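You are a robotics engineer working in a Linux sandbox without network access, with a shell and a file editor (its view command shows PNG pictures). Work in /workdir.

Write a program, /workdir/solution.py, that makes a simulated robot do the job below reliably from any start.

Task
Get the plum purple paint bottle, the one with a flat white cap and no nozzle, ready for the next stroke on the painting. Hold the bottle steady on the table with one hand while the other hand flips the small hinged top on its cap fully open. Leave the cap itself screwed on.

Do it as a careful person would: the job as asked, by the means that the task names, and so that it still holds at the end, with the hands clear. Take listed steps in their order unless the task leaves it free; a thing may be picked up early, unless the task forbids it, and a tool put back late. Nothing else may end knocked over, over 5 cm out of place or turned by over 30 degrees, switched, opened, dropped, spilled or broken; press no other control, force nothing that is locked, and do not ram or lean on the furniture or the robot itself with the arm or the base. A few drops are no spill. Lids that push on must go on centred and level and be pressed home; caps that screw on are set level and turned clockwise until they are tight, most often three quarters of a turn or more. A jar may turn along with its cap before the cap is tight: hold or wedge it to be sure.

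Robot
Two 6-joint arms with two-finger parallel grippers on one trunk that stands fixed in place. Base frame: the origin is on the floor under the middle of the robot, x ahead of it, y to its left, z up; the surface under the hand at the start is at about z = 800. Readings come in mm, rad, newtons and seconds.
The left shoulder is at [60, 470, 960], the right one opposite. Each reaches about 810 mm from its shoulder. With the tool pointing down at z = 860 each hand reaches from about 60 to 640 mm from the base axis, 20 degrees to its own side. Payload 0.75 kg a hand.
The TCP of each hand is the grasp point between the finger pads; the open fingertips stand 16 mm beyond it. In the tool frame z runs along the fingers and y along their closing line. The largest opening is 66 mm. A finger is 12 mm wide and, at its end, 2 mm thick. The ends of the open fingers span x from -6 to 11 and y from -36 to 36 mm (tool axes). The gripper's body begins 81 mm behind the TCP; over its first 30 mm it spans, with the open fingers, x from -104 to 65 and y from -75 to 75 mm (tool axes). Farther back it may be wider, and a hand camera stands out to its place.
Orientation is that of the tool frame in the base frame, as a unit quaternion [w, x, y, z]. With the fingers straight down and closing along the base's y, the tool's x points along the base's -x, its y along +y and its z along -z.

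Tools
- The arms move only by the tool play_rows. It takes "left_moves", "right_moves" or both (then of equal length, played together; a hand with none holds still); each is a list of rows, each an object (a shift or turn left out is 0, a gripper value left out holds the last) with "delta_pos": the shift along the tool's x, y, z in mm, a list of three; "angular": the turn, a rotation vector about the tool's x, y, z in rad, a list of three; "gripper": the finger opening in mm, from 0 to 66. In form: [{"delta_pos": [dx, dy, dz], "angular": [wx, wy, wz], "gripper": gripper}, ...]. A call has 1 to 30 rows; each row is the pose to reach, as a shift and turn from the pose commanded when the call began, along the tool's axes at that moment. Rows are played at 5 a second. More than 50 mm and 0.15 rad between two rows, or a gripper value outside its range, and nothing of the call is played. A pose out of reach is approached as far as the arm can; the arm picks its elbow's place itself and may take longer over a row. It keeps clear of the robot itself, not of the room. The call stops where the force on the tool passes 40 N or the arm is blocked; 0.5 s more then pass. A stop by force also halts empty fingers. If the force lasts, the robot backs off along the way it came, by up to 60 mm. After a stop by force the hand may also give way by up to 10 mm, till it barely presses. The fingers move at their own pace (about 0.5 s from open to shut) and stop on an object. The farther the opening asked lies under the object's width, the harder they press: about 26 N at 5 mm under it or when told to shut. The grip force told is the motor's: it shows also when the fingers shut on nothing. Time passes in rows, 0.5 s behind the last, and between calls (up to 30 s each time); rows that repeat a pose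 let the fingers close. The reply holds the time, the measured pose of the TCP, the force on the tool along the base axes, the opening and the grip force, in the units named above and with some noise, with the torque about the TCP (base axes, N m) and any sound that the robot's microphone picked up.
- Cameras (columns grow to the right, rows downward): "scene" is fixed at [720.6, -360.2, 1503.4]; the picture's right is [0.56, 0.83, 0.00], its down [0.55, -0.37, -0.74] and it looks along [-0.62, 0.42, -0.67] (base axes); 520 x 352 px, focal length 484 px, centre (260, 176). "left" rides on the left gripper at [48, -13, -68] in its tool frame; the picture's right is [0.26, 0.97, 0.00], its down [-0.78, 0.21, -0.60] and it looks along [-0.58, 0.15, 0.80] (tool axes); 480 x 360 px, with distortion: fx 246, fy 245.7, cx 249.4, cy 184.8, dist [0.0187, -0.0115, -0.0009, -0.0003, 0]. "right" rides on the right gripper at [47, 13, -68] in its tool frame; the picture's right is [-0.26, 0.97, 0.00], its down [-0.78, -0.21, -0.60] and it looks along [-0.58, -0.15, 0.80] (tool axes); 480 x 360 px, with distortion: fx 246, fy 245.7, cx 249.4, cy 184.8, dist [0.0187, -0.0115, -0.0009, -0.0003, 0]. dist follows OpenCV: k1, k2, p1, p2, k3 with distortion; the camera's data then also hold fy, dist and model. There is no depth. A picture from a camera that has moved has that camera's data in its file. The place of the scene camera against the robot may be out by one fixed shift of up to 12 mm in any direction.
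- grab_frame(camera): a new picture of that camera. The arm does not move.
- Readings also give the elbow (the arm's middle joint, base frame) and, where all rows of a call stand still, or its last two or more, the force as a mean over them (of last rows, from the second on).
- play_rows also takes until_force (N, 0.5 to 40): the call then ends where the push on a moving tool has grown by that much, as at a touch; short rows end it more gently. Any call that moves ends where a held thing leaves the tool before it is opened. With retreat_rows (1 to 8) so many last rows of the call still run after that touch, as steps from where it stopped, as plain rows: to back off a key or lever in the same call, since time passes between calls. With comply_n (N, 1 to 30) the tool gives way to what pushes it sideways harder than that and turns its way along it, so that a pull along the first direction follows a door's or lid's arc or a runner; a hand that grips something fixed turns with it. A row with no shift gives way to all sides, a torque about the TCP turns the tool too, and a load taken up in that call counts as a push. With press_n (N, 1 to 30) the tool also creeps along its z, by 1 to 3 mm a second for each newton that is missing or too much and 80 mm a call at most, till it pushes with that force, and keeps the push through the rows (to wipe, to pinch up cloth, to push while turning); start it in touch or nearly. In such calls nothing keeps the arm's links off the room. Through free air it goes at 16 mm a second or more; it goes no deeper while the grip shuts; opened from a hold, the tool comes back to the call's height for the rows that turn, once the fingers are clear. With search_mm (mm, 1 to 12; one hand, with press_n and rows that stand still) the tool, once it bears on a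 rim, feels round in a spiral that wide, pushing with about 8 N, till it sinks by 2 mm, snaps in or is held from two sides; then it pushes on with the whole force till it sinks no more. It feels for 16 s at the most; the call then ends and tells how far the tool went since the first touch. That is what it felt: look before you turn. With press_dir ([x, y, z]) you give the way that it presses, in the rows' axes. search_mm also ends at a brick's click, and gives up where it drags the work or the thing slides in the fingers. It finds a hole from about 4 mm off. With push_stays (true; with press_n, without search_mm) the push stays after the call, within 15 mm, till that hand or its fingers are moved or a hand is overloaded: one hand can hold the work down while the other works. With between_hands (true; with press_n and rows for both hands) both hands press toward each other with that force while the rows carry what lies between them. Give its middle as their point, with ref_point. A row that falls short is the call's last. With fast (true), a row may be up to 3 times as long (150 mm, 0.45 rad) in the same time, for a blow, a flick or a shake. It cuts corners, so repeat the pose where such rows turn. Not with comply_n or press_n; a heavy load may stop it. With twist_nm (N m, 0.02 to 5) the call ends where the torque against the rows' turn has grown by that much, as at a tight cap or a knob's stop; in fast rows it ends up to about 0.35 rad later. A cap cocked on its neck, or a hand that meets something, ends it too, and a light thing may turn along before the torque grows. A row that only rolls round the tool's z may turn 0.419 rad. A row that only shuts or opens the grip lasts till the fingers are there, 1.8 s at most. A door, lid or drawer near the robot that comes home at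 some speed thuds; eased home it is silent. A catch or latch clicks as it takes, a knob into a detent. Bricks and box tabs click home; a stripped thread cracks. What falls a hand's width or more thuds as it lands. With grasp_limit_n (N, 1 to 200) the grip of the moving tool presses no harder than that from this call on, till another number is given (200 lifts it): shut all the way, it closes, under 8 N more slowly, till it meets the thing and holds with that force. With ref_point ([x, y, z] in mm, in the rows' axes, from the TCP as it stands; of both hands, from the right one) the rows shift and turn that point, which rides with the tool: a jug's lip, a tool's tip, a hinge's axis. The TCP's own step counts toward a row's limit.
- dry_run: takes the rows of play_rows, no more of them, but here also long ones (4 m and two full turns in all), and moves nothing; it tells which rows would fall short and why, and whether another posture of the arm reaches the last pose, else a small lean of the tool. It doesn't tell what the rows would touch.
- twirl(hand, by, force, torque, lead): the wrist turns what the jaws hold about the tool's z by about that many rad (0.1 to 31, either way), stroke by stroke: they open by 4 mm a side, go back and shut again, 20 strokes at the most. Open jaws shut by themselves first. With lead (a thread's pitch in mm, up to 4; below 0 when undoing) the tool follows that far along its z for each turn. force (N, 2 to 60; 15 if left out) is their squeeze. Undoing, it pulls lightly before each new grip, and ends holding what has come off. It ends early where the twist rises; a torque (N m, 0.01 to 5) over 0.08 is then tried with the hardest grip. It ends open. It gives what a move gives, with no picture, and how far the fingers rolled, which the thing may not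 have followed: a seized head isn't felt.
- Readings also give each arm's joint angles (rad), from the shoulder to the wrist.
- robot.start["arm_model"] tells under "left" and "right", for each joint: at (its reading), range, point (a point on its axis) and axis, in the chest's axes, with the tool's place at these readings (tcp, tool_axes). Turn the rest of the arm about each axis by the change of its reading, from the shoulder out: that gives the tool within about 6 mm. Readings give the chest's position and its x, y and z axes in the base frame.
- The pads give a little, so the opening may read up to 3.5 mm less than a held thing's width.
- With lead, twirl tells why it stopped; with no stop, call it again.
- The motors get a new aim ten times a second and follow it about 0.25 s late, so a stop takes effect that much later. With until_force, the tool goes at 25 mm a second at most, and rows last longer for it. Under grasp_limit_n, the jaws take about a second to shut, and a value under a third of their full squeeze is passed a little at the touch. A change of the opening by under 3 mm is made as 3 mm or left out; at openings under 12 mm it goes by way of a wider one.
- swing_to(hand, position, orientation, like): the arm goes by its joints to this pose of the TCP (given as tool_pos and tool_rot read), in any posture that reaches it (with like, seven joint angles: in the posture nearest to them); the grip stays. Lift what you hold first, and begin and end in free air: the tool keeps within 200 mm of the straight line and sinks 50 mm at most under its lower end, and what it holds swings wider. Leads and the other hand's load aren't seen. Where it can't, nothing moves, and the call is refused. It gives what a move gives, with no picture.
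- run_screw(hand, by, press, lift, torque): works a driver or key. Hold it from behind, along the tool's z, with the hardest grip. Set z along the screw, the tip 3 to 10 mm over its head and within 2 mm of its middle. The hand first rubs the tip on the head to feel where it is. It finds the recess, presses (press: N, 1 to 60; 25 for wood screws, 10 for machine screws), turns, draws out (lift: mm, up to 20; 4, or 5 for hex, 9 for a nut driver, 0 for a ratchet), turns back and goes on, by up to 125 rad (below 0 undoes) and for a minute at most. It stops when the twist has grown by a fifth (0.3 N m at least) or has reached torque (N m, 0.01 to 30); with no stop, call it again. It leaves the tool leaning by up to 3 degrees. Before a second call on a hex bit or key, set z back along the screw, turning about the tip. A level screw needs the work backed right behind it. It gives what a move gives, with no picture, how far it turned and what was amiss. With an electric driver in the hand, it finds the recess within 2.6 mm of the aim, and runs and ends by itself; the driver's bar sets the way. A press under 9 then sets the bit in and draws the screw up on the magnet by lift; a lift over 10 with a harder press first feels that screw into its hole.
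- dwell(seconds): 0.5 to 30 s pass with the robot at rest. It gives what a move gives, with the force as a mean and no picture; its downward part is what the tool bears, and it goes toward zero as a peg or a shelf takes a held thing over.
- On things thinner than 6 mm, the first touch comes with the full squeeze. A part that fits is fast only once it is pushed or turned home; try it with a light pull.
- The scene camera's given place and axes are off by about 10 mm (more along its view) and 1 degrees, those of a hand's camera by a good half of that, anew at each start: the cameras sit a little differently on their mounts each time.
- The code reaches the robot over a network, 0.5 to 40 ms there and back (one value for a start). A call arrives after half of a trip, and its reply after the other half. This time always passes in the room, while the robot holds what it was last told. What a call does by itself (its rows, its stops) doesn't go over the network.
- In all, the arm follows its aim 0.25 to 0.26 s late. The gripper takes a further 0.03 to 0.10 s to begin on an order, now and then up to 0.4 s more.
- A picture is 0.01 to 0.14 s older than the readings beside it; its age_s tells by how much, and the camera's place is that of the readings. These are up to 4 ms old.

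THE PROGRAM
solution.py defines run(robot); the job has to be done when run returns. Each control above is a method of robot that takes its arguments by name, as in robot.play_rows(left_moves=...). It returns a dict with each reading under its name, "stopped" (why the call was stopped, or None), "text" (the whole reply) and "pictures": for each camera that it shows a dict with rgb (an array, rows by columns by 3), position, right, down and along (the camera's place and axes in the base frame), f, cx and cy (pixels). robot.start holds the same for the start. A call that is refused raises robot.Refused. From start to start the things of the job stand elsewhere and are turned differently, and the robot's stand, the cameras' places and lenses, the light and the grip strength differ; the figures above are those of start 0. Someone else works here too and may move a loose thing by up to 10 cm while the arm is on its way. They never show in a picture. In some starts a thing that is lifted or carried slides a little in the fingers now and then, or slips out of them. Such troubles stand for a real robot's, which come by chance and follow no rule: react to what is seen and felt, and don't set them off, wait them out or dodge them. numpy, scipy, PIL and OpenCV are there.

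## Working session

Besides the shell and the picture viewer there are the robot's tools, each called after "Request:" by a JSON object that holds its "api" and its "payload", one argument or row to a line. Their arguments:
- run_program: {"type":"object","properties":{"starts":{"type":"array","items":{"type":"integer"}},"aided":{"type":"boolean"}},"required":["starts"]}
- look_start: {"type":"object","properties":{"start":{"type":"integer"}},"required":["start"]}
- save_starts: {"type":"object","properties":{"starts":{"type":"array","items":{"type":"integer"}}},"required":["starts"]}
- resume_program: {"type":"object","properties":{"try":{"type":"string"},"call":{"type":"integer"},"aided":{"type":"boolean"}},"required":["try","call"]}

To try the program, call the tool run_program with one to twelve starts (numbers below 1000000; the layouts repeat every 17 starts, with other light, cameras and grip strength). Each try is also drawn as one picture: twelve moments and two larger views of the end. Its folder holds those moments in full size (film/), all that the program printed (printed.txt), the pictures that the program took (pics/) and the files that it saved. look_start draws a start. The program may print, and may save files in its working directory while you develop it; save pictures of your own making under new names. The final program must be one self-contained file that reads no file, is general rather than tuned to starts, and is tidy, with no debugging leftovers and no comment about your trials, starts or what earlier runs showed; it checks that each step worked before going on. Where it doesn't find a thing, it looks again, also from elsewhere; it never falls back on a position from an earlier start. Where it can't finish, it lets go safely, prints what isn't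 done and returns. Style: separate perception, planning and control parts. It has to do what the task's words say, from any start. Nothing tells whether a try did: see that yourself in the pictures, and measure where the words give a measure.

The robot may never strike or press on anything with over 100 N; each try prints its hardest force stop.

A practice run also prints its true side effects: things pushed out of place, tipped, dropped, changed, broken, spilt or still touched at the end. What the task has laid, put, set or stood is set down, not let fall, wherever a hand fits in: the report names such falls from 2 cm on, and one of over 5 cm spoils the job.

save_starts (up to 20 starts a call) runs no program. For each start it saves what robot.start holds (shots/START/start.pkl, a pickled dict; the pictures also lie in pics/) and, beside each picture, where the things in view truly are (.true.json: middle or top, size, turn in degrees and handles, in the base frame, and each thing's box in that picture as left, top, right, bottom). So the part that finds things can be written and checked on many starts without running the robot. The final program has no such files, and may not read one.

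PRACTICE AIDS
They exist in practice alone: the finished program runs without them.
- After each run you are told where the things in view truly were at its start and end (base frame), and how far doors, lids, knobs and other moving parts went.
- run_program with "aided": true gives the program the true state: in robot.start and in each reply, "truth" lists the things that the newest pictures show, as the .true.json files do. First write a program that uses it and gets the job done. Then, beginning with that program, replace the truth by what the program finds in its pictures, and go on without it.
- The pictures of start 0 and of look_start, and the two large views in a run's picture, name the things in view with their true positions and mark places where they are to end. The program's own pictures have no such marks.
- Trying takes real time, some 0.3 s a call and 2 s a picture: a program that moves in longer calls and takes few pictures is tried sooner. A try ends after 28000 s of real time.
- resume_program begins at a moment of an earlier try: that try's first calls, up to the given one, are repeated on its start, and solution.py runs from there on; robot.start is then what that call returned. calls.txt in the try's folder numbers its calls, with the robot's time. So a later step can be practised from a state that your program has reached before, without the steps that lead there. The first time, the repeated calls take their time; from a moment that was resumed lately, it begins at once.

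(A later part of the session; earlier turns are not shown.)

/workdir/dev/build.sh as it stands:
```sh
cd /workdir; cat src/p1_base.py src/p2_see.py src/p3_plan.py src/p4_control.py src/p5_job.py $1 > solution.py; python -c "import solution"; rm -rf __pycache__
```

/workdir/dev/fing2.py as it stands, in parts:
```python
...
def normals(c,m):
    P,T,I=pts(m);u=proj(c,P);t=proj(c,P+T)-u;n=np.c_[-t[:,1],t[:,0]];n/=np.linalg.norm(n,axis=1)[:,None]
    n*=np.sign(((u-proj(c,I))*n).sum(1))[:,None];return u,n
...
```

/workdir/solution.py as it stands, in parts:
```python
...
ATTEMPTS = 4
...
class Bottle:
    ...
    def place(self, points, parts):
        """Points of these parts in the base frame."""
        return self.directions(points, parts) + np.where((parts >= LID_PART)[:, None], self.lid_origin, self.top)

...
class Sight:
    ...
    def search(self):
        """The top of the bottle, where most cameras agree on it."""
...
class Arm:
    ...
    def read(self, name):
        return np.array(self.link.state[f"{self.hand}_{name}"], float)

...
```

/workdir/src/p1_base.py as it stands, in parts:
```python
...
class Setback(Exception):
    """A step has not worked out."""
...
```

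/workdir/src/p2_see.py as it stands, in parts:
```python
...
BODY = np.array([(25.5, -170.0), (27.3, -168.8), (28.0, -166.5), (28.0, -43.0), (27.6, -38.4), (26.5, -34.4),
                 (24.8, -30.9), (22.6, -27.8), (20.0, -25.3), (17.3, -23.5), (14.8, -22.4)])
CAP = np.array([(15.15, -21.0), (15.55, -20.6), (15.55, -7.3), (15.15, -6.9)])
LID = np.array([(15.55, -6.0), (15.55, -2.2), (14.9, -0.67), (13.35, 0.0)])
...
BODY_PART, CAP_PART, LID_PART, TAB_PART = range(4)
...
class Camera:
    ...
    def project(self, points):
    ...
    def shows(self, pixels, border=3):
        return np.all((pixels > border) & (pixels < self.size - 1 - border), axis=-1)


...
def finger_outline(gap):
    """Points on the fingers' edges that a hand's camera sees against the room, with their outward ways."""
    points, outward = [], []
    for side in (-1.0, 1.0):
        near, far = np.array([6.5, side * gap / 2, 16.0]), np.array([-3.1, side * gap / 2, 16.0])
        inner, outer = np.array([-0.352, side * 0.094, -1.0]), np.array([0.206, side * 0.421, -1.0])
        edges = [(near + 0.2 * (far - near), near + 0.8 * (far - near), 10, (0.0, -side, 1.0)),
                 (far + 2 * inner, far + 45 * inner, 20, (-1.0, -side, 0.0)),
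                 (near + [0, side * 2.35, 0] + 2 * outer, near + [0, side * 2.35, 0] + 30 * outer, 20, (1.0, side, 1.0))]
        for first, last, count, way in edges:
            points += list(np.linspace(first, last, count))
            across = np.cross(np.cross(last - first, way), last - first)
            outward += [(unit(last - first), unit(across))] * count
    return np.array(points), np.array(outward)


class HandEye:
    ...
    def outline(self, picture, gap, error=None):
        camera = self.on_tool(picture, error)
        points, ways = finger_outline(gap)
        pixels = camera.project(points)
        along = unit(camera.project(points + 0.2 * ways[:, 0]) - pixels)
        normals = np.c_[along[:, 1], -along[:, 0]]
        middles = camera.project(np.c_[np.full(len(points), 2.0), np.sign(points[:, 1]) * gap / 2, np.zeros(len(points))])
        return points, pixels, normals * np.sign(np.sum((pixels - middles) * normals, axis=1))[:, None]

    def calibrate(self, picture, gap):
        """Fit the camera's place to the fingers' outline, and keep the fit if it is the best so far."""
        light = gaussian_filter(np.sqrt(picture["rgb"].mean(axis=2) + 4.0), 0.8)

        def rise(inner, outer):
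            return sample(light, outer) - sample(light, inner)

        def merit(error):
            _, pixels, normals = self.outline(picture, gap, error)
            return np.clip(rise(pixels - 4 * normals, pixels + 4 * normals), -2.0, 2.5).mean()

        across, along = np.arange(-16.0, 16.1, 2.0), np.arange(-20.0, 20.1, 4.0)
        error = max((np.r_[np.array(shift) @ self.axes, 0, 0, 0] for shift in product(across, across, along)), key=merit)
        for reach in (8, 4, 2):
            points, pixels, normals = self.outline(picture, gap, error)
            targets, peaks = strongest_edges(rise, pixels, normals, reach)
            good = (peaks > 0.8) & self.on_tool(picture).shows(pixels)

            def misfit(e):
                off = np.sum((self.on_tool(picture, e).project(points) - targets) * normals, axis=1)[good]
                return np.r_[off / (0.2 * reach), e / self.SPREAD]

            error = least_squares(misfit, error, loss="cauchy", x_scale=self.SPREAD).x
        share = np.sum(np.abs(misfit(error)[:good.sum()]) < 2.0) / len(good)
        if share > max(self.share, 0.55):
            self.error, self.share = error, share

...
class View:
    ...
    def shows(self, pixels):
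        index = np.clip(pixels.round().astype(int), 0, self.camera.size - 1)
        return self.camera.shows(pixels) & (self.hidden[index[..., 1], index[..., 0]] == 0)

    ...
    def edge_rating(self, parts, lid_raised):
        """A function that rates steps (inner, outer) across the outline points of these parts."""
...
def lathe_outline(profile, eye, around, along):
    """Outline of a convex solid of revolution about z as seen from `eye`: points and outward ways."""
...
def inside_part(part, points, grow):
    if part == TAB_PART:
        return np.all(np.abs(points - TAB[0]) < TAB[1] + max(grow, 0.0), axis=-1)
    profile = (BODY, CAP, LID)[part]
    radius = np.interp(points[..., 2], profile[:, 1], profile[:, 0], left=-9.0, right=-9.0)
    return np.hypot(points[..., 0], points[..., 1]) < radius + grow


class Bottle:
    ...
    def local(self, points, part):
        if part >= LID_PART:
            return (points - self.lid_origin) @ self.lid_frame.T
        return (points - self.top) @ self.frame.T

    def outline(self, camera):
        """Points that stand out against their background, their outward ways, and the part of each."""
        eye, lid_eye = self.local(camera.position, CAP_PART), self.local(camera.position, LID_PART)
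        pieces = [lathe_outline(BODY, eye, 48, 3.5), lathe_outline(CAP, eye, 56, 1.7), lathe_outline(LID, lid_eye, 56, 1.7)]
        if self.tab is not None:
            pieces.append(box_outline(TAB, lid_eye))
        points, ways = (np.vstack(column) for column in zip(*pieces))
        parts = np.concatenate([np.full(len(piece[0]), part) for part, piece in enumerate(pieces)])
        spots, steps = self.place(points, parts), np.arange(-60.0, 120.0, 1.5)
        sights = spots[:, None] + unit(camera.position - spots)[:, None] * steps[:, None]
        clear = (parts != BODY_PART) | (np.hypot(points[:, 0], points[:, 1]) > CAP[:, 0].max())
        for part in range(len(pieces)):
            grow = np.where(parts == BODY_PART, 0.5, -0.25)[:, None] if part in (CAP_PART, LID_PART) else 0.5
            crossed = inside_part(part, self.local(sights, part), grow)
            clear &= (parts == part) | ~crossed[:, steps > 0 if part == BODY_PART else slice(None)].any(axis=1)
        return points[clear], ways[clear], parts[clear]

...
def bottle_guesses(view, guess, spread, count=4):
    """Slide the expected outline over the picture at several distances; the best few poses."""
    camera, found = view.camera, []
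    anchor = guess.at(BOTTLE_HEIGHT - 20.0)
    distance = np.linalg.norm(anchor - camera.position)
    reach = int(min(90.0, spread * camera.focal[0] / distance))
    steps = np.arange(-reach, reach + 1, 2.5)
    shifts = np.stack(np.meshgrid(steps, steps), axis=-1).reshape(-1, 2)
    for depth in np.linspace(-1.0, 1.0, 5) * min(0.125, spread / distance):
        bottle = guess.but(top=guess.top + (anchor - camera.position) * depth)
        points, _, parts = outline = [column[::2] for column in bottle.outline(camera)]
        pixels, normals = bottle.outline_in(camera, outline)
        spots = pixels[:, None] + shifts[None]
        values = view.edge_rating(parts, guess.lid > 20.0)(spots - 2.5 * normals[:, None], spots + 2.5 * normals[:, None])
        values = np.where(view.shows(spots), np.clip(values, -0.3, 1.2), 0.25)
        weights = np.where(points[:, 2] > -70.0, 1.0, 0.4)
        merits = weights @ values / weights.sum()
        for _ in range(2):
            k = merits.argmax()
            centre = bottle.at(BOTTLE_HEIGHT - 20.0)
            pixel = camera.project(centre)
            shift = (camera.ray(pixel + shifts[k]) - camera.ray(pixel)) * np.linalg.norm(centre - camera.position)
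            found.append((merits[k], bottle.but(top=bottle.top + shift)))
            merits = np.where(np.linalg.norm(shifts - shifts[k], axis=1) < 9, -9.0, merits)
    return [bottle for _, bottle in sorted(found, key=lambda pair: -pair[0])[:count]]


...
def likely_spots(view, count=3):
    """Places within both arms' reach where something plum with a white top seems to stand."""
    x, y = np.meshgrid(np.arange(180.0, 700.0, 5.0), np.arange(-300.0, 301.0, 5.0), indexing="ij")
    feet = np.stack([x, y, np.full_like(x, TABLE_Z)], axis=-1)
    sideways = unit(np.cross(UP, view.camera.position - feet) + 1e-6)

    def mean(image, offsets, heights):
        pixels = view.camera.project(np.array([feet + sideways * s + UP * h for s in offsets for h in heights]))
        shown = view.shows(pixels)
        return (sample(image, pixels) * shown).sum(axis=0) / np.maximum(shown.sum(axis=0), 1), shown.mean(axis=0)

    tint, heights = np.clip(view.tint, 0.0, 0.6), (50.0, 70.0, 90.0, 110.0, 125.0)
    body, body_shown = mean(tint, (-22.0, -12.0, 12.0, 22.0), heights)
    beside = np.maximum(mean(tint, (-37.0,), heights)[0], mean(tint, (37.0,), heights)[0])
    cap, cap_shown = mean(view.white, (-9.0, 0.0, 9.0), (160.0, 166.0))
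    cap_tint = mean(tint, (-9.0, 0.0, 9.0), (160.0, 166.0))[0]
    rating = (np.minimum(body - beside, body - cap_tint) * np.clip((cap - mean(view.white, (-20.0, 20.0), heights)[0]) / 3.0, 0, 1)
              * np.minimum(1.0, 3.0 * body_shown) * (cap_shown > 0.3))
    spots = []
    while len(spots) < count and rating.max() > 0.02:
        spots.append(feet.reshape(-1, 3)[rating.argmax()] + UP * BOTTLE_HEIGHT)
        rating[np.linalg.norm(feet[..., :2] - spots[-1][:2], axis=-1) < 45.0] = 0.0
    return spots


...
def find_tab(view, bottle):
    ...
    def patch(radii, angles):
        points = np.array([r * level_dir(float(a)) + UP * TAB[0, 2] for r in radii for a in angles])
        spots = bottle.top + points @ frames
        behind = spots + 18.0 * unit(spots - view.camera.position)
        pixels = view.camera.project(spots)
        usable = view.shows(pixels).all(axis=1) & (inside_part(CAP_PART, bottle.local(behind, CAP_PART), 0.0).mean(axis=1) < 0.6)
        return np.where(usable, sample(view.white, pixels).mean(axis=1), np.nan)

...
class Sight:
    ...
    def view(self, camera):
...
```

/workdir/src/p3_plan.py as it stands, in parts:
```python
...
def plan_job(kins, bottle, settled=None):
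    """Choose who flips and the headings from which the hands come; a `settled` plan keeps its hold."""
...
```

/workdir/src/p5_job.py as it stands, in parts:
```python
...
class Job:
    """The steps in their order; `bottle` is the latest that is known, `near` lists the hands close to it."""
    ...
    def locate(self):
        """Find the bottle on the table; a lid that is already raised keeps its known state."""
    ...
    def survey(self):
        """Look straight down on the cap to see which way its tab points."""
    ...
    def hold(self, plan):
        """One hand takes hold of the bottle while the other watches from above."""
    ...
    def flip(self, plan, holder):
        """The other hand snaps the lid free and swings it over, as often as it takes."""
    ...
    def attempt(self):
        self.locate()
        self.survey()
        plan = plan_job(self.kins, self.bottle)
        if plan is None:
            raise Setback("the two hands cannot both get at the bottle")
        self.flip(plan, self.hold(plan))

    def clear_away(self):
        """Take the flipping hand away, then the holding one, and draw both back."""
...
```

```bash
cd /workdir && cat src/p4_control.py src/p5_job.py; cat dev/dbg.py
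```

```text
# ======================================================================================
# Control
# ======================================================================================

class Link:
    """The robot and its latest readings."""

    def __init__(self, robot):
        self.robot = robot
        self.state = robot.start

    def call(self, name, **arguments):
        try:
            reply = getattr(self.robot, name)(**arguments)
        except self.robot.Refused as refusal:
            raise Setback(f"{name} was refused: {refusal}") from refusal
        if "left_tool_pos" in reply:
            self.state = reply
        return reply

    def picture(self, camera):
        return self.call("grab_frame", camera=camera)["pictures"][camera]


class Arm:
    """Moves one arm. Weight and friction leave each joint behind its aim, so each aim is led by that lag."""

    STILL = np.array([0.7, 0.7, 1.0, 0.9, 4.0, 2.0, 6.0]) / 1e3
    # The lag of a joint whose angle falls (first row) or rises, and its growth with the hand's reach.
    LAG = np.array([[-3.0, -4.5, 0.0, -7.7, -2.0, -5.0, -4.0], [3.0, 10.6, 0.0, 11.0, 5.0, 3.0, 3.5]]) / 1e3
    LAG_PER_MM = np.array([[0.0, -70.0, 0.0, -13.0, 0.0, 0.0, 0.0], [0.0, -25.0, 0.0, -17.0, 0.0, 0.0, 0.0]]) / 1e6

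    def __init__(self, link, hand):
        start = link.robot.start
        self.link, self.hand = link, hand
        self.kin = Kinematics(start["arm_model"][hand], np.array(start["chest position"]), start["chest axes"])
        self.lag, self.aim = self.LAG, self.joints

    def read(self, name):
        return np.array(self.link.state[f"{self.hand}_{name}"], float)

    @property
    def joints(self):
        return self.kin.inverse(*self.pose, self.read("joint angles"))

    @property
    def pose(self):
        return self.read("tool_pos"), matrix_of(self.read("tool_rot"))

    @property
    def gap(self):
        return float(self.read("finger_gap"))

    @property
    def balls(self):
        return arm_balls(self.kin, self.joints)

    def aim_for(self, q, way):
        """The aim that brings the joints to q as they fall (way -1) or rise (way 1)."""
        falling, rising = self.lag + self.LAG_PER_MM * abs(self.kin.jacobian(q)[2, 1])
        return np.clip(q + (rising + falling + way * (rising - falling)) / 2, *self.kin.limits.T)

    def command(self, name, aim, **arguments):
        stopped = self.link.call(name, **arguments)["stopped"]
        self.aim = self.joints if stopped else aim
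        if stopped:
            raise Setback(f"the {self.hand} arm was stopped: {stopped}")

    def swing(self, joints):
        """Go by the joints through free air."""
        self.lag = self.LAG
        aim = self.aim_for(joints, np.clip((joints - self.joints) / 0.05, -1, 1))
        position, axes = self.kin.forward(aim)
        self.command("swing_to", aim, hand=self.hand, position=position.tolist(), orientation=quaternion_of(axes),
                     like=aim.tolist())

    def play(self, aims, gap=None, **options):
        """Play a list of joint aims."""
        aims = self.spaced(aims)
        for first in range(0, len(aims), 30):
            origin, axes = self.kin.forward(self.aim)
            batch, rows = aims[first:first + 30], []
            for position, tool in map(self.kin.forward, batch):
                rows.append({"delta_pos": (axes.T @ (position - origin)).tolist(),
                             "angular": rotvec_of(axes.T @ tool).tolist()})
                if gap is not None:
                    rows[-1]["gripper"] = float(gap)
            self.command("play_rows", batch[-1], **{f"{self.hand}_moves": rows}, **options)

    def spaced(self, aims):
        """Put in rows wherever a step would be too long for the robot."""
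        rows, last = [], self.aim
        for aim in aims:
            (p0, r0), (p1, r1) = self.kin.forward(last), self.kin.forward(aim)
            count = int(max(np.linalg.norm(p1 - p0) / 45.0, np.linalg.norm(rotvec_of(r0.T @ r1)) / 0.13)) + 1
            rows += [last + (aim - last) * k / count for k in range(1, count + 1)]
            last = aim
        return rows

    def follow(self, poses, step=25.0, free=True):
        """Take the tool along straight lines through poses; in free air the lags are learned on."""
        start, tool = self.pose
        begin = at = self.joints
        aims, way = [self.aim], np.zeros(7)
        for position, axes in poses:
            swivel = rotvec_of(tool.T @ axes)
            count = int(max(np.linalg.norm(position - start) / step, np.linalg.norm(swivel) / 0.07)) + 1
            for share in np.arange(1, count + 1) / count:
                q = self.kin.inverse(start + share * (position - start), tool @ turn(share * swivel), at)
                moving = np.abs(q - at) > self.STILL
                way, at = np.where(moving, np.sign(q - at), way), np.where(moving, q, at)
                aims.append(np.where(moving, self.aim_for(q, way), aims[-1]))
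            start, tool = position, axes
        self.play(aims[1:])
        if free:
            self.learn_lag(begin, at, way)

    def learn_lag(self, begin, goal, way):
        """Lead each joint on by part of what it fell short, and a little more where it stuck."""
        now = self.joints
        stuck = np.abs(now - begin) < self.STILL
        short = np.abs(way) * np.clip(goal - now + 0.002 * way * stuck, -0.015, 0.015)
        self.lag = self.lag + np.where(way == [[-1.0], [1.0]], 0.55, 0.2) * short

    def settle(self, pose, within, tries=3, step=25.0):
        """Move to a pose and correct what is left over, till it is within so much along each tool axis."""
        for _ in range(tries):
            self.follow([pose], step)
            if np.all(np.abs((self.pose[0] - pose[0]) @ pose[1]) < within):
                break

    def shift(self, offsets, step=25.0):
        """Go through offsets from where the tool is, without turning it."""
        position, axes = self.pose
        self.follow([(position + offset, axes) for offset in offsets], step)

    def bear_down(self, depth):
        """Aim a little lower, with the joints set so that their friction resists being lifted."""
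        position, axes = self.pose
        q = self.kin.inverse(position - UP * depth, axes, self.joints)
        sinks = np.clip(-self.kin.jacobian(q)[2] / 150.0, -1.0, 1.0)
        self.play([self.aim_for(q, 0.7 * sinks)] * 2)

    def grip(self, gap, rows, **options):
        self.play([self.aim] * rows, gap, **options)


class Holder:
    """The hand that steadies the bottle; `bottle` is where its own camera puts it."""

    FORCE = 20.0

    def __init__(self, arm, sight, heading, bottle):
        self.arm, self.sight, self.heading = arm, sight, heading
        self.bottle = bottle.but(top=np.r_[bottle.top[:2], TABLE_Z + BOTTLE_HEIGHT], axis=UP)

    def pose(self, spot):
        return hold_pose(self.heading, self.bottle, spot)

    def look(self, spread):
        seen = self.sight.track(self.arm.hand, self.bottle, spread)
        if seen is None:
            raise Setback("the holding hand did not find the bottle where it had stood")
        return seen

    def come_near(self):
        """Go down in front of the bottle and line up with it."""
        self.arm.settle(self.pose(HOLD_FAR), 4.0, 2)
        self.bottle = self.look(35.0)
        self.arm.settle(self.pose((HOLD_HEIGHT, 65.0)), 4.0, 2)
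        self.bottle = self.look(15.0)

    def take_hold(self):
        """Put the open fingers round the bottle, centre them on it and shut them."""
        for back in (30.0, 0.0, 0.0, 0.0):
            self.arm.settle(self.pose((HOLD_HEIGHT, back)), (5.0, 1.0, 3.0), step=12.0)
            waist = self.look(6.0).at(HOLD_HEIGHT)
            self.bottle = self.bottle.but(top=self.bottle.top + (waist - self.bottle.at(HOLD_HEIGHT)) * [1, 1, 0])
            position, axes = self.arm.pose
            _, aside, ahead = np.abs((waist - position) @ axes)
            if back == 0.0 and aside < 1.0:
                break
        if aside > 3.0 or ahead > 10.0:
            raise Setback("the holding hand could not be centred on the bottle")
        self.arm.grip(0.0, 6, grasp_limit_n=self.FORCE)
        self.arm.bear_down(4.0)
        self.check()

    def check(self):
        if not -7.0 < self.arm.gap - 2 * BODY[:, 0].max() < 2.0:
            raise Setback("the bottle is not between the holding fingers")

    def leave(self):
        """Open the fingers and draw them straight back, then up."""
        if self.arm.gap < OPEN_GAP - 1.0:
            self.arm.grip(OPEN_GAP, 4)
        back = -level_dir(self.heading)
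        done = (self.arm.pose[0] - self.bottle.top) @ back
        if done < 60.0:
            self.arm.shift([back * (70.0 - done)], 12.0)
        position = self.arm.pose[0]
        done = (position - self.bottle.top) @ back
        self.arm.shift([back * (HOLD_FAR[1] - done), back * (160.0 - done) + UP * (TABLE_Z + 225.0 - position[2])])


class Flipper:
    """The hand that works the lid with its lower finger; `bottle` is where its own camera puts it."""

    def __init__(self, arm, sight, heading, bottle):
        self.arm, self.sight, self.heading, self.bottle = arm, sight, heading, bottle

    def pose(self, spot):
        return flip_pose(self.arm.hand, self.heading, self.bottle, spot)

    def push(self, spots, free=False):
        self.arm.follow([self.pose(spot) for spot in spots], 4.0, free)

    @property
    def nail(self):
        """Where the finger's leading spot has got to, in the cap's frame."""
        position, axes = self.arm.pose
        return self.bottle.local(position + axes @ nail_point(self.arm.hand, self.heading, self.bottle.tab), CAP_PART)

    def look(self, spread):
        seen = self.sight.track(self.arm.hand, self.bottle, spread)
        if seen is None:
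            raise Setback("the flipping hand did not find the cap where it had stood")
        self.bottle = seen

    def look_at_lid(self):
        """Take over the lid's angle and the bottle's place from a picture; tells whether it showed them."""
        seen = self.sight.lid(self.arm.hand, self.bottle)
        if seen:
            self.bottle = seen.but(tab=self.bottle.tab, lid=max(seen.lid, 0.0))
        return seen is not None

    def measure_lid(self):
        """The lid's angle, seen from here or else from farther back."""
        for spot in (FLIP_AWAY, FLIP_FAR):
            if self.look_at_lid():
                return self.bottle.lid
            self.arm.follow([self.pose(spot)], 10.0)
        if not self.look_at_lid():
            raise Setback("the lid could not be made out")
        return self.bottle.lid

    def come_near(self):
        """Go down in front of the cap and find it anew, with its lid if that may be raised."""
        self.arm.follow([self.pose(FLIP_FAR)])
        self.look(35.0)
        if self.bottle.lid > 0.0:
            self.measure_lid()

    def lift_tab(self):
        """Lay the fingertip against the cap under the tab and raise it until the lid snaps free."""
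        for spot in (FLIP_NEAR, BELOW_TAB):
            self.arm.settle(self.pose(spot), (2.0, 2.5, 2.0))
            self.look(8.0)
        self.push([AGAINST_CAP])
        for spots, height in ((PRY, 0.0), (RAISE, 11.0)):
            for spot in spots:
                if self.nail[2] < height:
                    self.push([spot])
        self.arm.follow([self.pose(spot) for spot in OFF_TAB], 6.0, free=False)

    def swing_lid(self):
        """Reach in under the raised lid and push it over to its stop."""
        before, under = way_under_lid(self.bottle.lid)
        self.arm.settle(self.pose(before), 2.5)
        self.push([under], free=True)
        self.push(SWEEP, free=True)
        for spot in TO_STOP:
            seen, nail = self.sight.lid(self.arm.hand, self.bottle), self.nail - HINGE
            reached = np.degrees(np.arctan2(nail[2] - 2.3, nail[0]))
            if reached > LID_OPEN + 8.0:
                break
            self.push([spot])
            if seen and seen.lid > LID_OPEN - 4.0:
                break
        self.arm.follow([self.pose(spot) for spot in BACK_OFF], 10.0, free=False)

    def back_out(self):
        """Draw the finger out from under the tab or the lid, wherever it is."""
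        height = self.nail[2]
        self.arm.follow([self.pose((FLIP_AWAY[0], height, back)) for back in (15.0, FLIP_AWAY[2])], 15.0, free=False)

    def leave(self):
        self.back_out()
        self.arm.follow([self.pose((FLIP_AWAY[0], 65.0, FLIP_AWAY[2]))])


# ======================================================================================
# The job
# ======================================================================================

class Job:
    """The steps in their order; `bottle` is the latest that is known, `near` lists the hands close to it."""

    def __init__(self, robot):
        self.link = Link(robot)
        self.arms = {hand: Arm(self.link, hand) for hand in HANDS}
        self.kins = {hand: arm.kin for hand, arm in self.arms.items()}
        self.sight = Sight(self.link)
        self.bottle, self.near = None, []

    def swing(self, hand, goal):
        """Take a hand to a posture, clear of the bottle and of the other arm, unless it is there."""
        arm, obstacles = self.arms[hand], self.arms[other(hand)].balls
        if np.abs(goal - arm.joints).max() < 0.03 and np.linalg.norm(arm.kin.forward(goal)[0] - arm.pose[0]) < 5.0:
            return
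        if self.bottle:
            obstacles = np.vstack([obstacles, bottle_balls(self.bottle.top, held=bool(self.near))])
        for rank in range(4):
            routes = plan_swings(arm.kin, arm.joints, goal, obstacles)
            with suppress(Setback):
                for joints in routes[min(rank, len(routes) - 1)]:
                    arm.swing(joints)
                return
        raise Setback(f"the {hand} arm found no way through")

    def swing_to_pose(self, hand, pose):
        found = posture(self.kins[hand], *pose)
        if found is None:
            raise Setback(f"the {hand} hand cannot reach the bottle")
        self.swing(hand, found[0])

    def draw_back(self, spot=WORK_MIDDLE, reach=300.0):
        """Take both hands back towards their shoulders, the lower one first."""
        for hand in sorted(HANDS, key=lambda hand: self.arms[hand].pose[0][2]):
            self.swing(hand, lookout(self.kins[hand], spot, reach))

    def locate(self):
        """Find the bottle on the table; a lid that is already raised keeps its known state."""
        for aside, reach in ((0.0, 300.0), (0.0, 380.0), (150.0, 260.0), (-150.0, 260.0)):
            self.draw_back(WORK_MIDDLE + [0.0, aside, 0.0], reach)
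            top = self.sight.search()
            if top is not None:
                raised = self.bottle and self.bottle.lid > LID_SHUT
                self.bottle = self.bottle.but(top=top, axis=UP) if raised else Bottle(top)
                return
        raise Setback("the plum bottle was not found")

    def go_above(self, hand, spot, obstacles):
        """Put a hand's camera over a spot; tells whether the arm can."""
        goal = plan_top_view(hand, self.kins[hand], spot, obstacles)
        if goal is not None:
            self.swing(hand, goal)
        return goal is not None

    def survey(self):
        """Look straight down on the cap to see which way its tab points."""
        for hand in sorted(HANDS, key=lambda hand: np.linalg.norm(self.bottle.top - self.kins[hand].shoulder)):
            spot = self.bottle.top
            for spread in (60.0, 25.0, 25.0, 25.0):
                if not self.go_above(hand, spot, self.arms[other(hand)].balls):
                    break
                seen, spot = self.sight.from_above(hand, self.bottle, spread)
                if seen is None:
                    raise Setback("the bottle was not where it had been seen")
                self.bottle = seen
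                if seen.tab is not None:
                    return
            self.draw_back()
        raise Setback("the tab of the hinged top could not be made out")

    def watch(self, hand):
        """Make sure from above that the bottle has been neither moved nor turned."""
        seen, _ = self.sight.from_above(hand, self.bottle, 60.0)
        if seen is None:
            raise Setback("the bottle is no longer where it stood")
        moved = np.linalg.norm((seen.top - self.bottle.top)[:2])
        turned = 0.0 if seen.tab is None else wrap(seen.tab - self.bottle.tab)
        self.bottle = seen.but(tab=self.bottle.tab + turned)
        if moved > 35.0 or abs(turned) > 25.0:
            raise Setback("the bottle has been moved")

    def hold(self, plan):
        """One hand takes hold of the bottle while the other watches from above."""
        arm = self.arms[other(plan.flipper)]
        holder = Holder(arm, self.sight, plan.hold_heading, self.bottle)
        self.swing_to_pose(arm.hand, holder.pose(HOLD_READY))
        way = [arm_balls(arm.kin, posture(arm.kin, *holder.pose(spot))[0]) for spot in (HOLD_FAR, HOLD_ON)]
        watched = self.go_above(plan.flipper, self.bottle.top, np.vstack(way + [arm.balls]))
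        if watched:
            self.watch(plan.flipper)
        self.near.append(holder)
        holder.come_near()
        holder.take_hold()
        if watched:
            self.watch(plan.flipper)
        return holder

    def flip(self, plan, holder):
        """The other hand snaps the lid free and swings it over, as often as it takes."""
        plan = plan_job(self.kins, self.bottle, plan) or plan
        flipper = Flipper(self.arms[plan.flipper], self.sight, plan.flip_heading, self.bottle)
        self.swing_to_pose(plan.flipper, flipper.pose(FLIP_READY))
        self.near.append(flipper)
        flipper.come_near()
        for stroke in range(6):
            holder.check()
            before = flipper.bottle.lid
            self.bottle = self.bottle.but(lid=max(before, LID_LIFTED))
            try:
                if before < LID_AJAR:
                    flipper.lift_tab()
                else:
                    flipper.swing_lid()
            except Setback as setback:
                print(f"Setback: {setback}.")
                flipper.back_out()
            self.bottle = self.bottle.but(lid=flipper.measure_lid())
            if self.bottle.lid > LID_OPEN - 6.0 or min(before, self.bottle.lid) > LID_OPEN - 15.0:
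                return
            if stroke >= 2 and self.bottle.lid < LID_SHUT:
                break
        raise Setback(f"the hinged top only got to {self.bottle.lid:.0f} degrees")

    def attempt(self):
        self.locate()
        self.survey()
        plan = plan_job(self.kins, self.bottle)
        if plan is None:
            raise Setback("the two hands cannot both get at the bottle")
        self.flip(plan, self.hold(plan))

    def clear_away(self):
        """Take the flipping hand away, then the holding one, and draw both back."""
        steps, self.near = [worker.leave for worker in reversed(self.near)] + [self.draw_back], []
        for step in steps:
            for _ in range(3):
                try:
                    step()
                    break
                except Setback as setback:
                    print(f"While clearing away, {setback}.")


def run(robot):
    job = Job(robot)
    for _ in range(ATTEMPTS):
        try:
            job.attempt()
            print(f"Done: the hinged top stands open at about {job.bottle.lid:.0f} degrees.")
            return
        except Setback as setback:
            print(f"Setback: {setback}.")
        finally:
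            job.clear_away()
    print("Not done: the hinged top of the plum bottle is not fully open.")


import pickle, time
np.set_printoptions(precision=1,suppress=True,linewidth=220)
LOG=[];NOTES=[]
def fmt(x):
    if isinstance(x,Bottle): return 'B(%s ax%s tab %s lid %.0f c%.2f b%.2f l%.2f)'%(x.top,np.degrees(x.axis[:2]),None if x.tab is None else round(x.tab),x.lid,x.cap_share,x.body_share,x.lid_share)
    if isinstance(x,(float,np.floating)): return '%.2f'%x
    if isinstance(x,(tuple,list)): return '('+' '.join(map(fmt,x))+')'
    return str(x)
def note(*a): NOTES.append(f'{len(LOG)} '+' '.join(map(fmt,a)))
def truth(r,name):
    t=[t for t in r.get('truth',[]) if t['name']==name]
    return t[0] if t else None
_call=Link.call
def _logged(self,name,**a):
    try: r=_call(self,name,**a)
    except Setback as e: note('REFUSED',e);raise
    LOG.append((name,a,r))
    if r.get('stopped'): note('STOPPED',r['stopped'])
    if name=='grab_frame' and r.get('truth'):
        lid=truth(r,'plum flip top');b=truth(r,'plum paint bottle');c=truth(r,'plum bottle cap')
        note('   TRUE lid',lid and lid['now'],b and (b['centre'],b['yaw']-90,b['tilt']),c and (c['centre'],c['yaw']-90))
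    return r
Link.call=_logged
def spy(owner,name,show=lambda a,r:(r,)):
    f=getattr(owner,name) if owner else globals()[name]
    def g(*a,**k):
        t=time.process_time();r=f(*a,**k);note(name,*show(a,r),'%.1fs'%(time.process_time()-t));return r
    setattr(owner,name,g) if owner else globals().__setitem__(name,g)
def enter(owner,name):
    f=getattr(owner,name)
    def g(*a,**k):
        note('==',owner.__name__,name,'t',a[0].link.state['clock'] if hasattr(a[0],'link') else '');return f(*a,**k)
    setattr(owner,name,g)
def arm_rep(A,target=None):
    r=A.link.state;h=A.hand
    return (h[0],A.pose[0],'err',None if target is None else A.pose[0]-target,'F',r[h+'_ft_force'],'gap',r[h+'_finger_gap'],r[h+'_grip_force'],'lag',((A.aim-A.joints)*1000).round().astype(int))
for n in ('fit_bottle','find_tab','fit_lid','plan_job'): spy(None,n)
spy(HandEye,'calibrate',lambda a,r:(a[0].share,a[0].error[:3]))
spy(Sight,'search');spy(Sight,'from_above')
spy(Arm,'swing',lambda a,r:arm_rep(a[0],a[0].kin.forward(a[1])[0]))
spy(Arm,'follow',lambda a,r:arm_rep(a[0],a[1][-1][0]))
spy(Arm,'bear_down',lambda a,r:arm_rep(a[0]))
spy(Arm,'grip',lambda a,r:arm_rep(a[0]))
spy(Flipper,'push',lambda a,r:(a[1][-1],'nail',a[0].nail))
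for n in ('locate','survey','watch','hold','flip','clear_away'): enter(Job,n)
for n in ('come_near','take_hold','leave'): enter(Holder,n)
for n in ('come_near','lift_tab','swing_lid','measure_lid','leave'): enter(Flipper,n)
_run=run
def run(robot):
    try: _run(robot)
    finally:
        pickle.dump((robot.start,LOG),open('log.pkl','wb')); open('notes.txt','w').write('\n'.join(NOTES)+'\n')
```

```bash
cd /workdir && cp -r src src_v3 && python - <<'EOF'
p='src/p5_job.py'
s=open(p).read()
old=s[s.index('\n\ndef run(robot):'):]
new='''
    def report(self):
        """With the hands clear, look whether the bottle still stands where it was worked on."""
        top = None
        with suppress(Setback):
            top = self.sight.search()
        if top is not None and np.linalg.norm((top - self.bottle.top)[:2]) < 50.0:
            print(f"Done: the bottle stands free with its hinged top open at about {self.bottle.lid:.0f} degrees.")
        else:
            print("Not sure: the hinged top was opened, but the bottle is no longer seen standing in its place.")


def run(robot):
    job = Job(robot)
    for _ in range(ATTEMPTS):
        try:
            job.attempt()
        except Setback as setback:
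            print(f"Setback: {setback}.")
            job.clear_away()
        else:
            job.clear_away()
            job.report()
            return
    print("Not done: the hinged top of the plum bottle is not fully open.")
'''
print(repr(old[:60]))
s=s.replace(old,new)
open(p,'w').write(s)
EOF
tail -45 src/p5_job.py; cat dev/sum.py; awk 'length>120{print FILENAME": "FNR": "length}' src/*.py; python -m pyflakes solution.py 2>&1 | head
```

```text
'\n\ndef run(robot):\n    job = Job(robot)\n    for _ in range(AT'
        raise Setback(f"the hinged top only got to {self.bottle.lid:.0f} degrees")

    def attempt(self):
        self.locate()
        self.survey()
        plan = plan_job(self.kins, self.bottle)
        if plan is None:
            raise Setback("the two hands cannot both get at the bottle")
        self.flip(plan, self.hold(plan))

    def clear_away(self):
        """Take the flipping hand away, then the holding one, and draw both back."""
        steps, self.near = [worker.leave for worker in reversed(self.near)] + [self.draw_back], []
        for step in steps:
            for _ in range(3):
                try:
                    step()
                    break
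                except Setback as setback:
                    print(f"While clearing away, {setback}.")

    def report(self):
        """With the hands clear, look whether the bottle still stands where it was worked on."""
        top = None
        with suppress(Setback):
            top = self.sight.search()
        if top is not None and np.linalg.norm((top - self.bottle.top)[:2]) < 50.0:
            print(f"Done: the bottle stands free with its hinged top open at about {self.bottle.lid:.0f} degrees.")
        else:
            print("Not sure: the hinged top was opened, but the bottle is no longer seen standing in its place.")


def run(robot):
    job = Job(robot)
    for _ in range(ATTEMPTS):
        try:
            job.attempt()
        except Setback as setback:
            print(f"Setback: {setback}.")
            job.clear_away()
        else:
            job.clear_away()
            job.report()
            return
    print("Not done: the hinged top of the plum bottle is not fully open.")
"""one line a run"""
import glob,re,sys,numpy as np
for d in sorted(sum([glob.glob(p) for p in sys.argv[1:]],[]),key=lambda d:(d[:8],int(d.split('start')[1]))):
    L=open(d+'/notes.txt').read().split('\n');o=[d[5:]]
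    P=[l for l in L if ' plan_job (' in l]
    if P: w=P[-1].replace('(',' ').replace(')',' ').split();o+=[w[2][0]]
    T=[(int(l.split()[0]),np.array(re.findall(r'-?\d+\.?\d*',l.split('TRUE lid')[1]),float)) for l in L if 'TRUE' in l and 'None' not in l]
    if T and P:
        t0=T[0][1];o+=['sk%.0f'%((t0[4]+180-float(w[3])+180)%360-180)]
        g=[int(l.split()[0]) for l in L if ' bear_down ' in l]
        if g:
            A=np.array([t for i,t in T if i>g[-1]]);d0=np.linalg.norm(A[:,6:9]-A[0,6:9],axis=1)
            o+=['grip%.0f'%np.linalg.norm(A[0,6:8]-t0[6:8]),'capmove%.0f'%d0.max(),'tilt%.0f'%A[:,5].max(),'end%.0f'%A[-1,0]]
    o+=['tabs']+['%s/%s'%tuple(re.findall(r'-?\d+\.?\d*',l.split('find_tab')[1])[:2]) for l in L if 'find_tab' in l]
    o=[x.replace('.00/','/') for x in o]
    on=False
    for l in L:
        if 'lift_tab' in l: o+=['|L'];on=True
        if 'swing_lid' in l: o+=['|S'];on=False
        if on and ' push ' in l: v=np.array(re.findall(r'\[([^\]]*)\]',l)[0].split(),float);o+=['%.0f,%.0f'%(v[0],v[2])]
        if 'fit_lid' in l: o+=['<%s %s>'%(re.findall(r'lid (-?\d+)',l)[0],re.findall(r' l(\d\.\d+)',l)[0][1:])]
        if 'STOPPED' in l or 'REFUSED' in l: o+=['!!'+l[:40]]
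        if 'Job locate' in l and l[0]!='0': o+=['RESTART']
    print(' '.join(o))
src/p2_see.py: 93: 121
src/p2_see.py: 131: 122
src/p2_see.py: 146: 121
src/p2_see.py: 166: 126
src/p2_see.py: 300: 124
src/p2_see.py: 333: 122
src/p2_see.py: 400: 131
src/p2_see.py: 425: 129
python3.13: No module named pyflakes
```

```bash
cd /workdir && python - <<'EOF'
p='src/p5_job.py'
s=open(p).read()
a=s.index('    def attempt(self):'); b=s.index('    def clear_away(self):')
s=s[:a]+'''    def attempt(self):
        """One go at the job that ends with the hands clear; tells whether the hinged top got open."""
        try:
            self.locate()
            self.survey()
            plan = plan_job(self.kins, self.bottle)
            if plan is None:
                raise Setback("the two hands cannot both get at the bottle")
            self.flip(plan, self.hold(plan))
            return True
        except Setback as setback:
            print(f"Setback: {setback}.")
            return False
        finally:
            self.clear_away()

'''+s[b:]
s=s[:s.index('def run(robot):')]+'''def run(robot):
    job = Job(robot)
    if any(job.attempt() for _ in range(ATTEMPTS)):
        job.report()
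    else:
        print("Not done: the hinged top of the plum bottle is not fully open.")
'''
open(p,'w').write(s)

p='src/p2_see.py'
s=open(p).read()
def rep(a,b):
    global s
    assert s.count(a)==1,a
    s=s.replace(a,b)
rep('''        inner, outer = np.array([-0.352, side * 0.094, -1.0]), np.array([0.206, side * 0.421, -1.0])
''','''        inner, outer = np.array([-0.352, side * 0.094, -1.0]), np.array([0.206, side * 0.421, -1.0])
        back = near + [0.0, side * 2.35, 0.0]
''')
rep('''(near + [0, side * 2.35, 0] + 2 * outer, near + [0, side * 2.35, 0] + 30 * outer, 20, (1.0, side, 1.0))]''',
    '''(back + 2 * outer, back + 30 * outer, 20, (1.0, side, 1.0))]''')
rep('''        middles = camera.project(np.c_[np.full(len(points), 2.0), np.sign(points[:, 1]) * gap / 2, np.zeros(len(points))])
''','''        middles = camera.project(np.sign(points) * [0.0, gap / 2, 0.0] + [2.0, 0.0, 0.0])
''')
rep('''        error = max((np.r_[np.array(shift) @ self.axes, 0, 0, 0] for shift in product(across, across, along)), key=merit)
''','''        shifts = np.array(list(product(across, across, along))) @ self.axes
        error = max(np.c_[shifts, np.zeros_like(shifts)], key=merit)
''')
rep('''        for side in (-1.0, 1.0):
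            corners = [(x + slope * back, side * (gap / 2 + y + flare * back), 16.0 - back) for back in (0, 20, 40, 52)
                       for x, slope, y, flare in ((6.5, 0.33, 0, 0.094), (-3.1, -0.352, 0, 0.094), (6.5, 0.206, 2.35, 0.421))]
''','''        edges = ((6.5, 0.33, 0.0, 0.094), (-3.1, -0.352, 0.0, 0.094), (6.5, 0.206, 2.35, 0.421))
        for side in (-1.0, 1.0):
            corners = [(x + slope * back, side * (gap / 2 + y + flare * back), 16.0 - back)
                       for back in (0, 20, 40, 52) for x, slope, y, flare in edges]
''')
rep('''        pieces = [lathe_outline(BODY, eye, 48, 3.5), lathe_outline(CAP, eye, 56, 1.7), lathe_outline(LID, lid_eye, 56, 1.7)]
''','''        pieces = [lathe_outline(BODY, eye, 48, 3.5), lathe_outline(CAP, eye, 56, 1.7),
                  lathe_outline(LID, lid_eye, 56, 1.7)]
''')
rep('''        values = view.edge_rating(parts, guess.lid > 20.0)(spots - 2.5 * normals[:, None], spots + 2.5 * normals[:, None])
''','''        step = 2.5 * normals[:, None]
        values = view.edge_rating(parts, guess.lid > 20.0)(spots - step, spots + step)
''')
rep('''    rating = (np.minimum(body - beside, body - cap_tint) * np.clip((cap - mean(view.white, (-20.0, 20.0), heights)[0]) / 3.0, 0, 1)
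              * np.minimum(1.0, 3.0 * body_shown) * (cap_shown > 0.3))
''','''    whiter = np.clip((cap - mean(view.white, (-20.0, 20.0), heights)[0]) / 3.0, 0.0, 1.0)
    rating = np.minimum(body - beside, body - cap_tint) * whiter * np.minimum(1.0, 3.0 * body_shown) * (cap_shown > 0.3)
''')
rep('''        usable = view.shows(pixels).all(axis=1) & (inside_part(CAP_PART, bottle.local(behind, CAP_PART), 0.0).mean(axis=1) < 0.6)
''','''        before_cap = inside_part(CAP_PART, bottle.local(behind, CAP_PART), 0.0).mean(axis=1)
        usable = view.shows(pixels).all(axis=1) & (before_cap < 0.6)
''')
open(p,'w').write(s)
EOF
awk 'length>120{print FILENAME": "FNR": "length}' src/*.py; sh dev/build.sh dev/dbg.py && python - <<'EOF'
import ast,sys
src=''.join(open(f'/workdir/src/{n}.py').read() for n in ('p1_base','p2_see','p3_plan','p4_control','p5_job'))
t=ast.parse(src)
import re
names=set()
for n in ast.walk(t):
    if isinstance(n,(ast.FunctionDef,ast.ClassDef)): names.add(n.name)
    if isinstance(n,ast.Name) and isinstance(n.ctx,ast.Store): names.add(n.id)
    if isinstance(n,ast.alias): names.add(n.asname or n.name)
    if isinstance(n,ast.Attribute) and isinstance(n.ctx,ast.Store): names.add(n.attr)
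print([n for n in names if len(re.findall(r'\b'+re.escape(n)+r'\b',src))<2])
EOF
```

```text
[]
```

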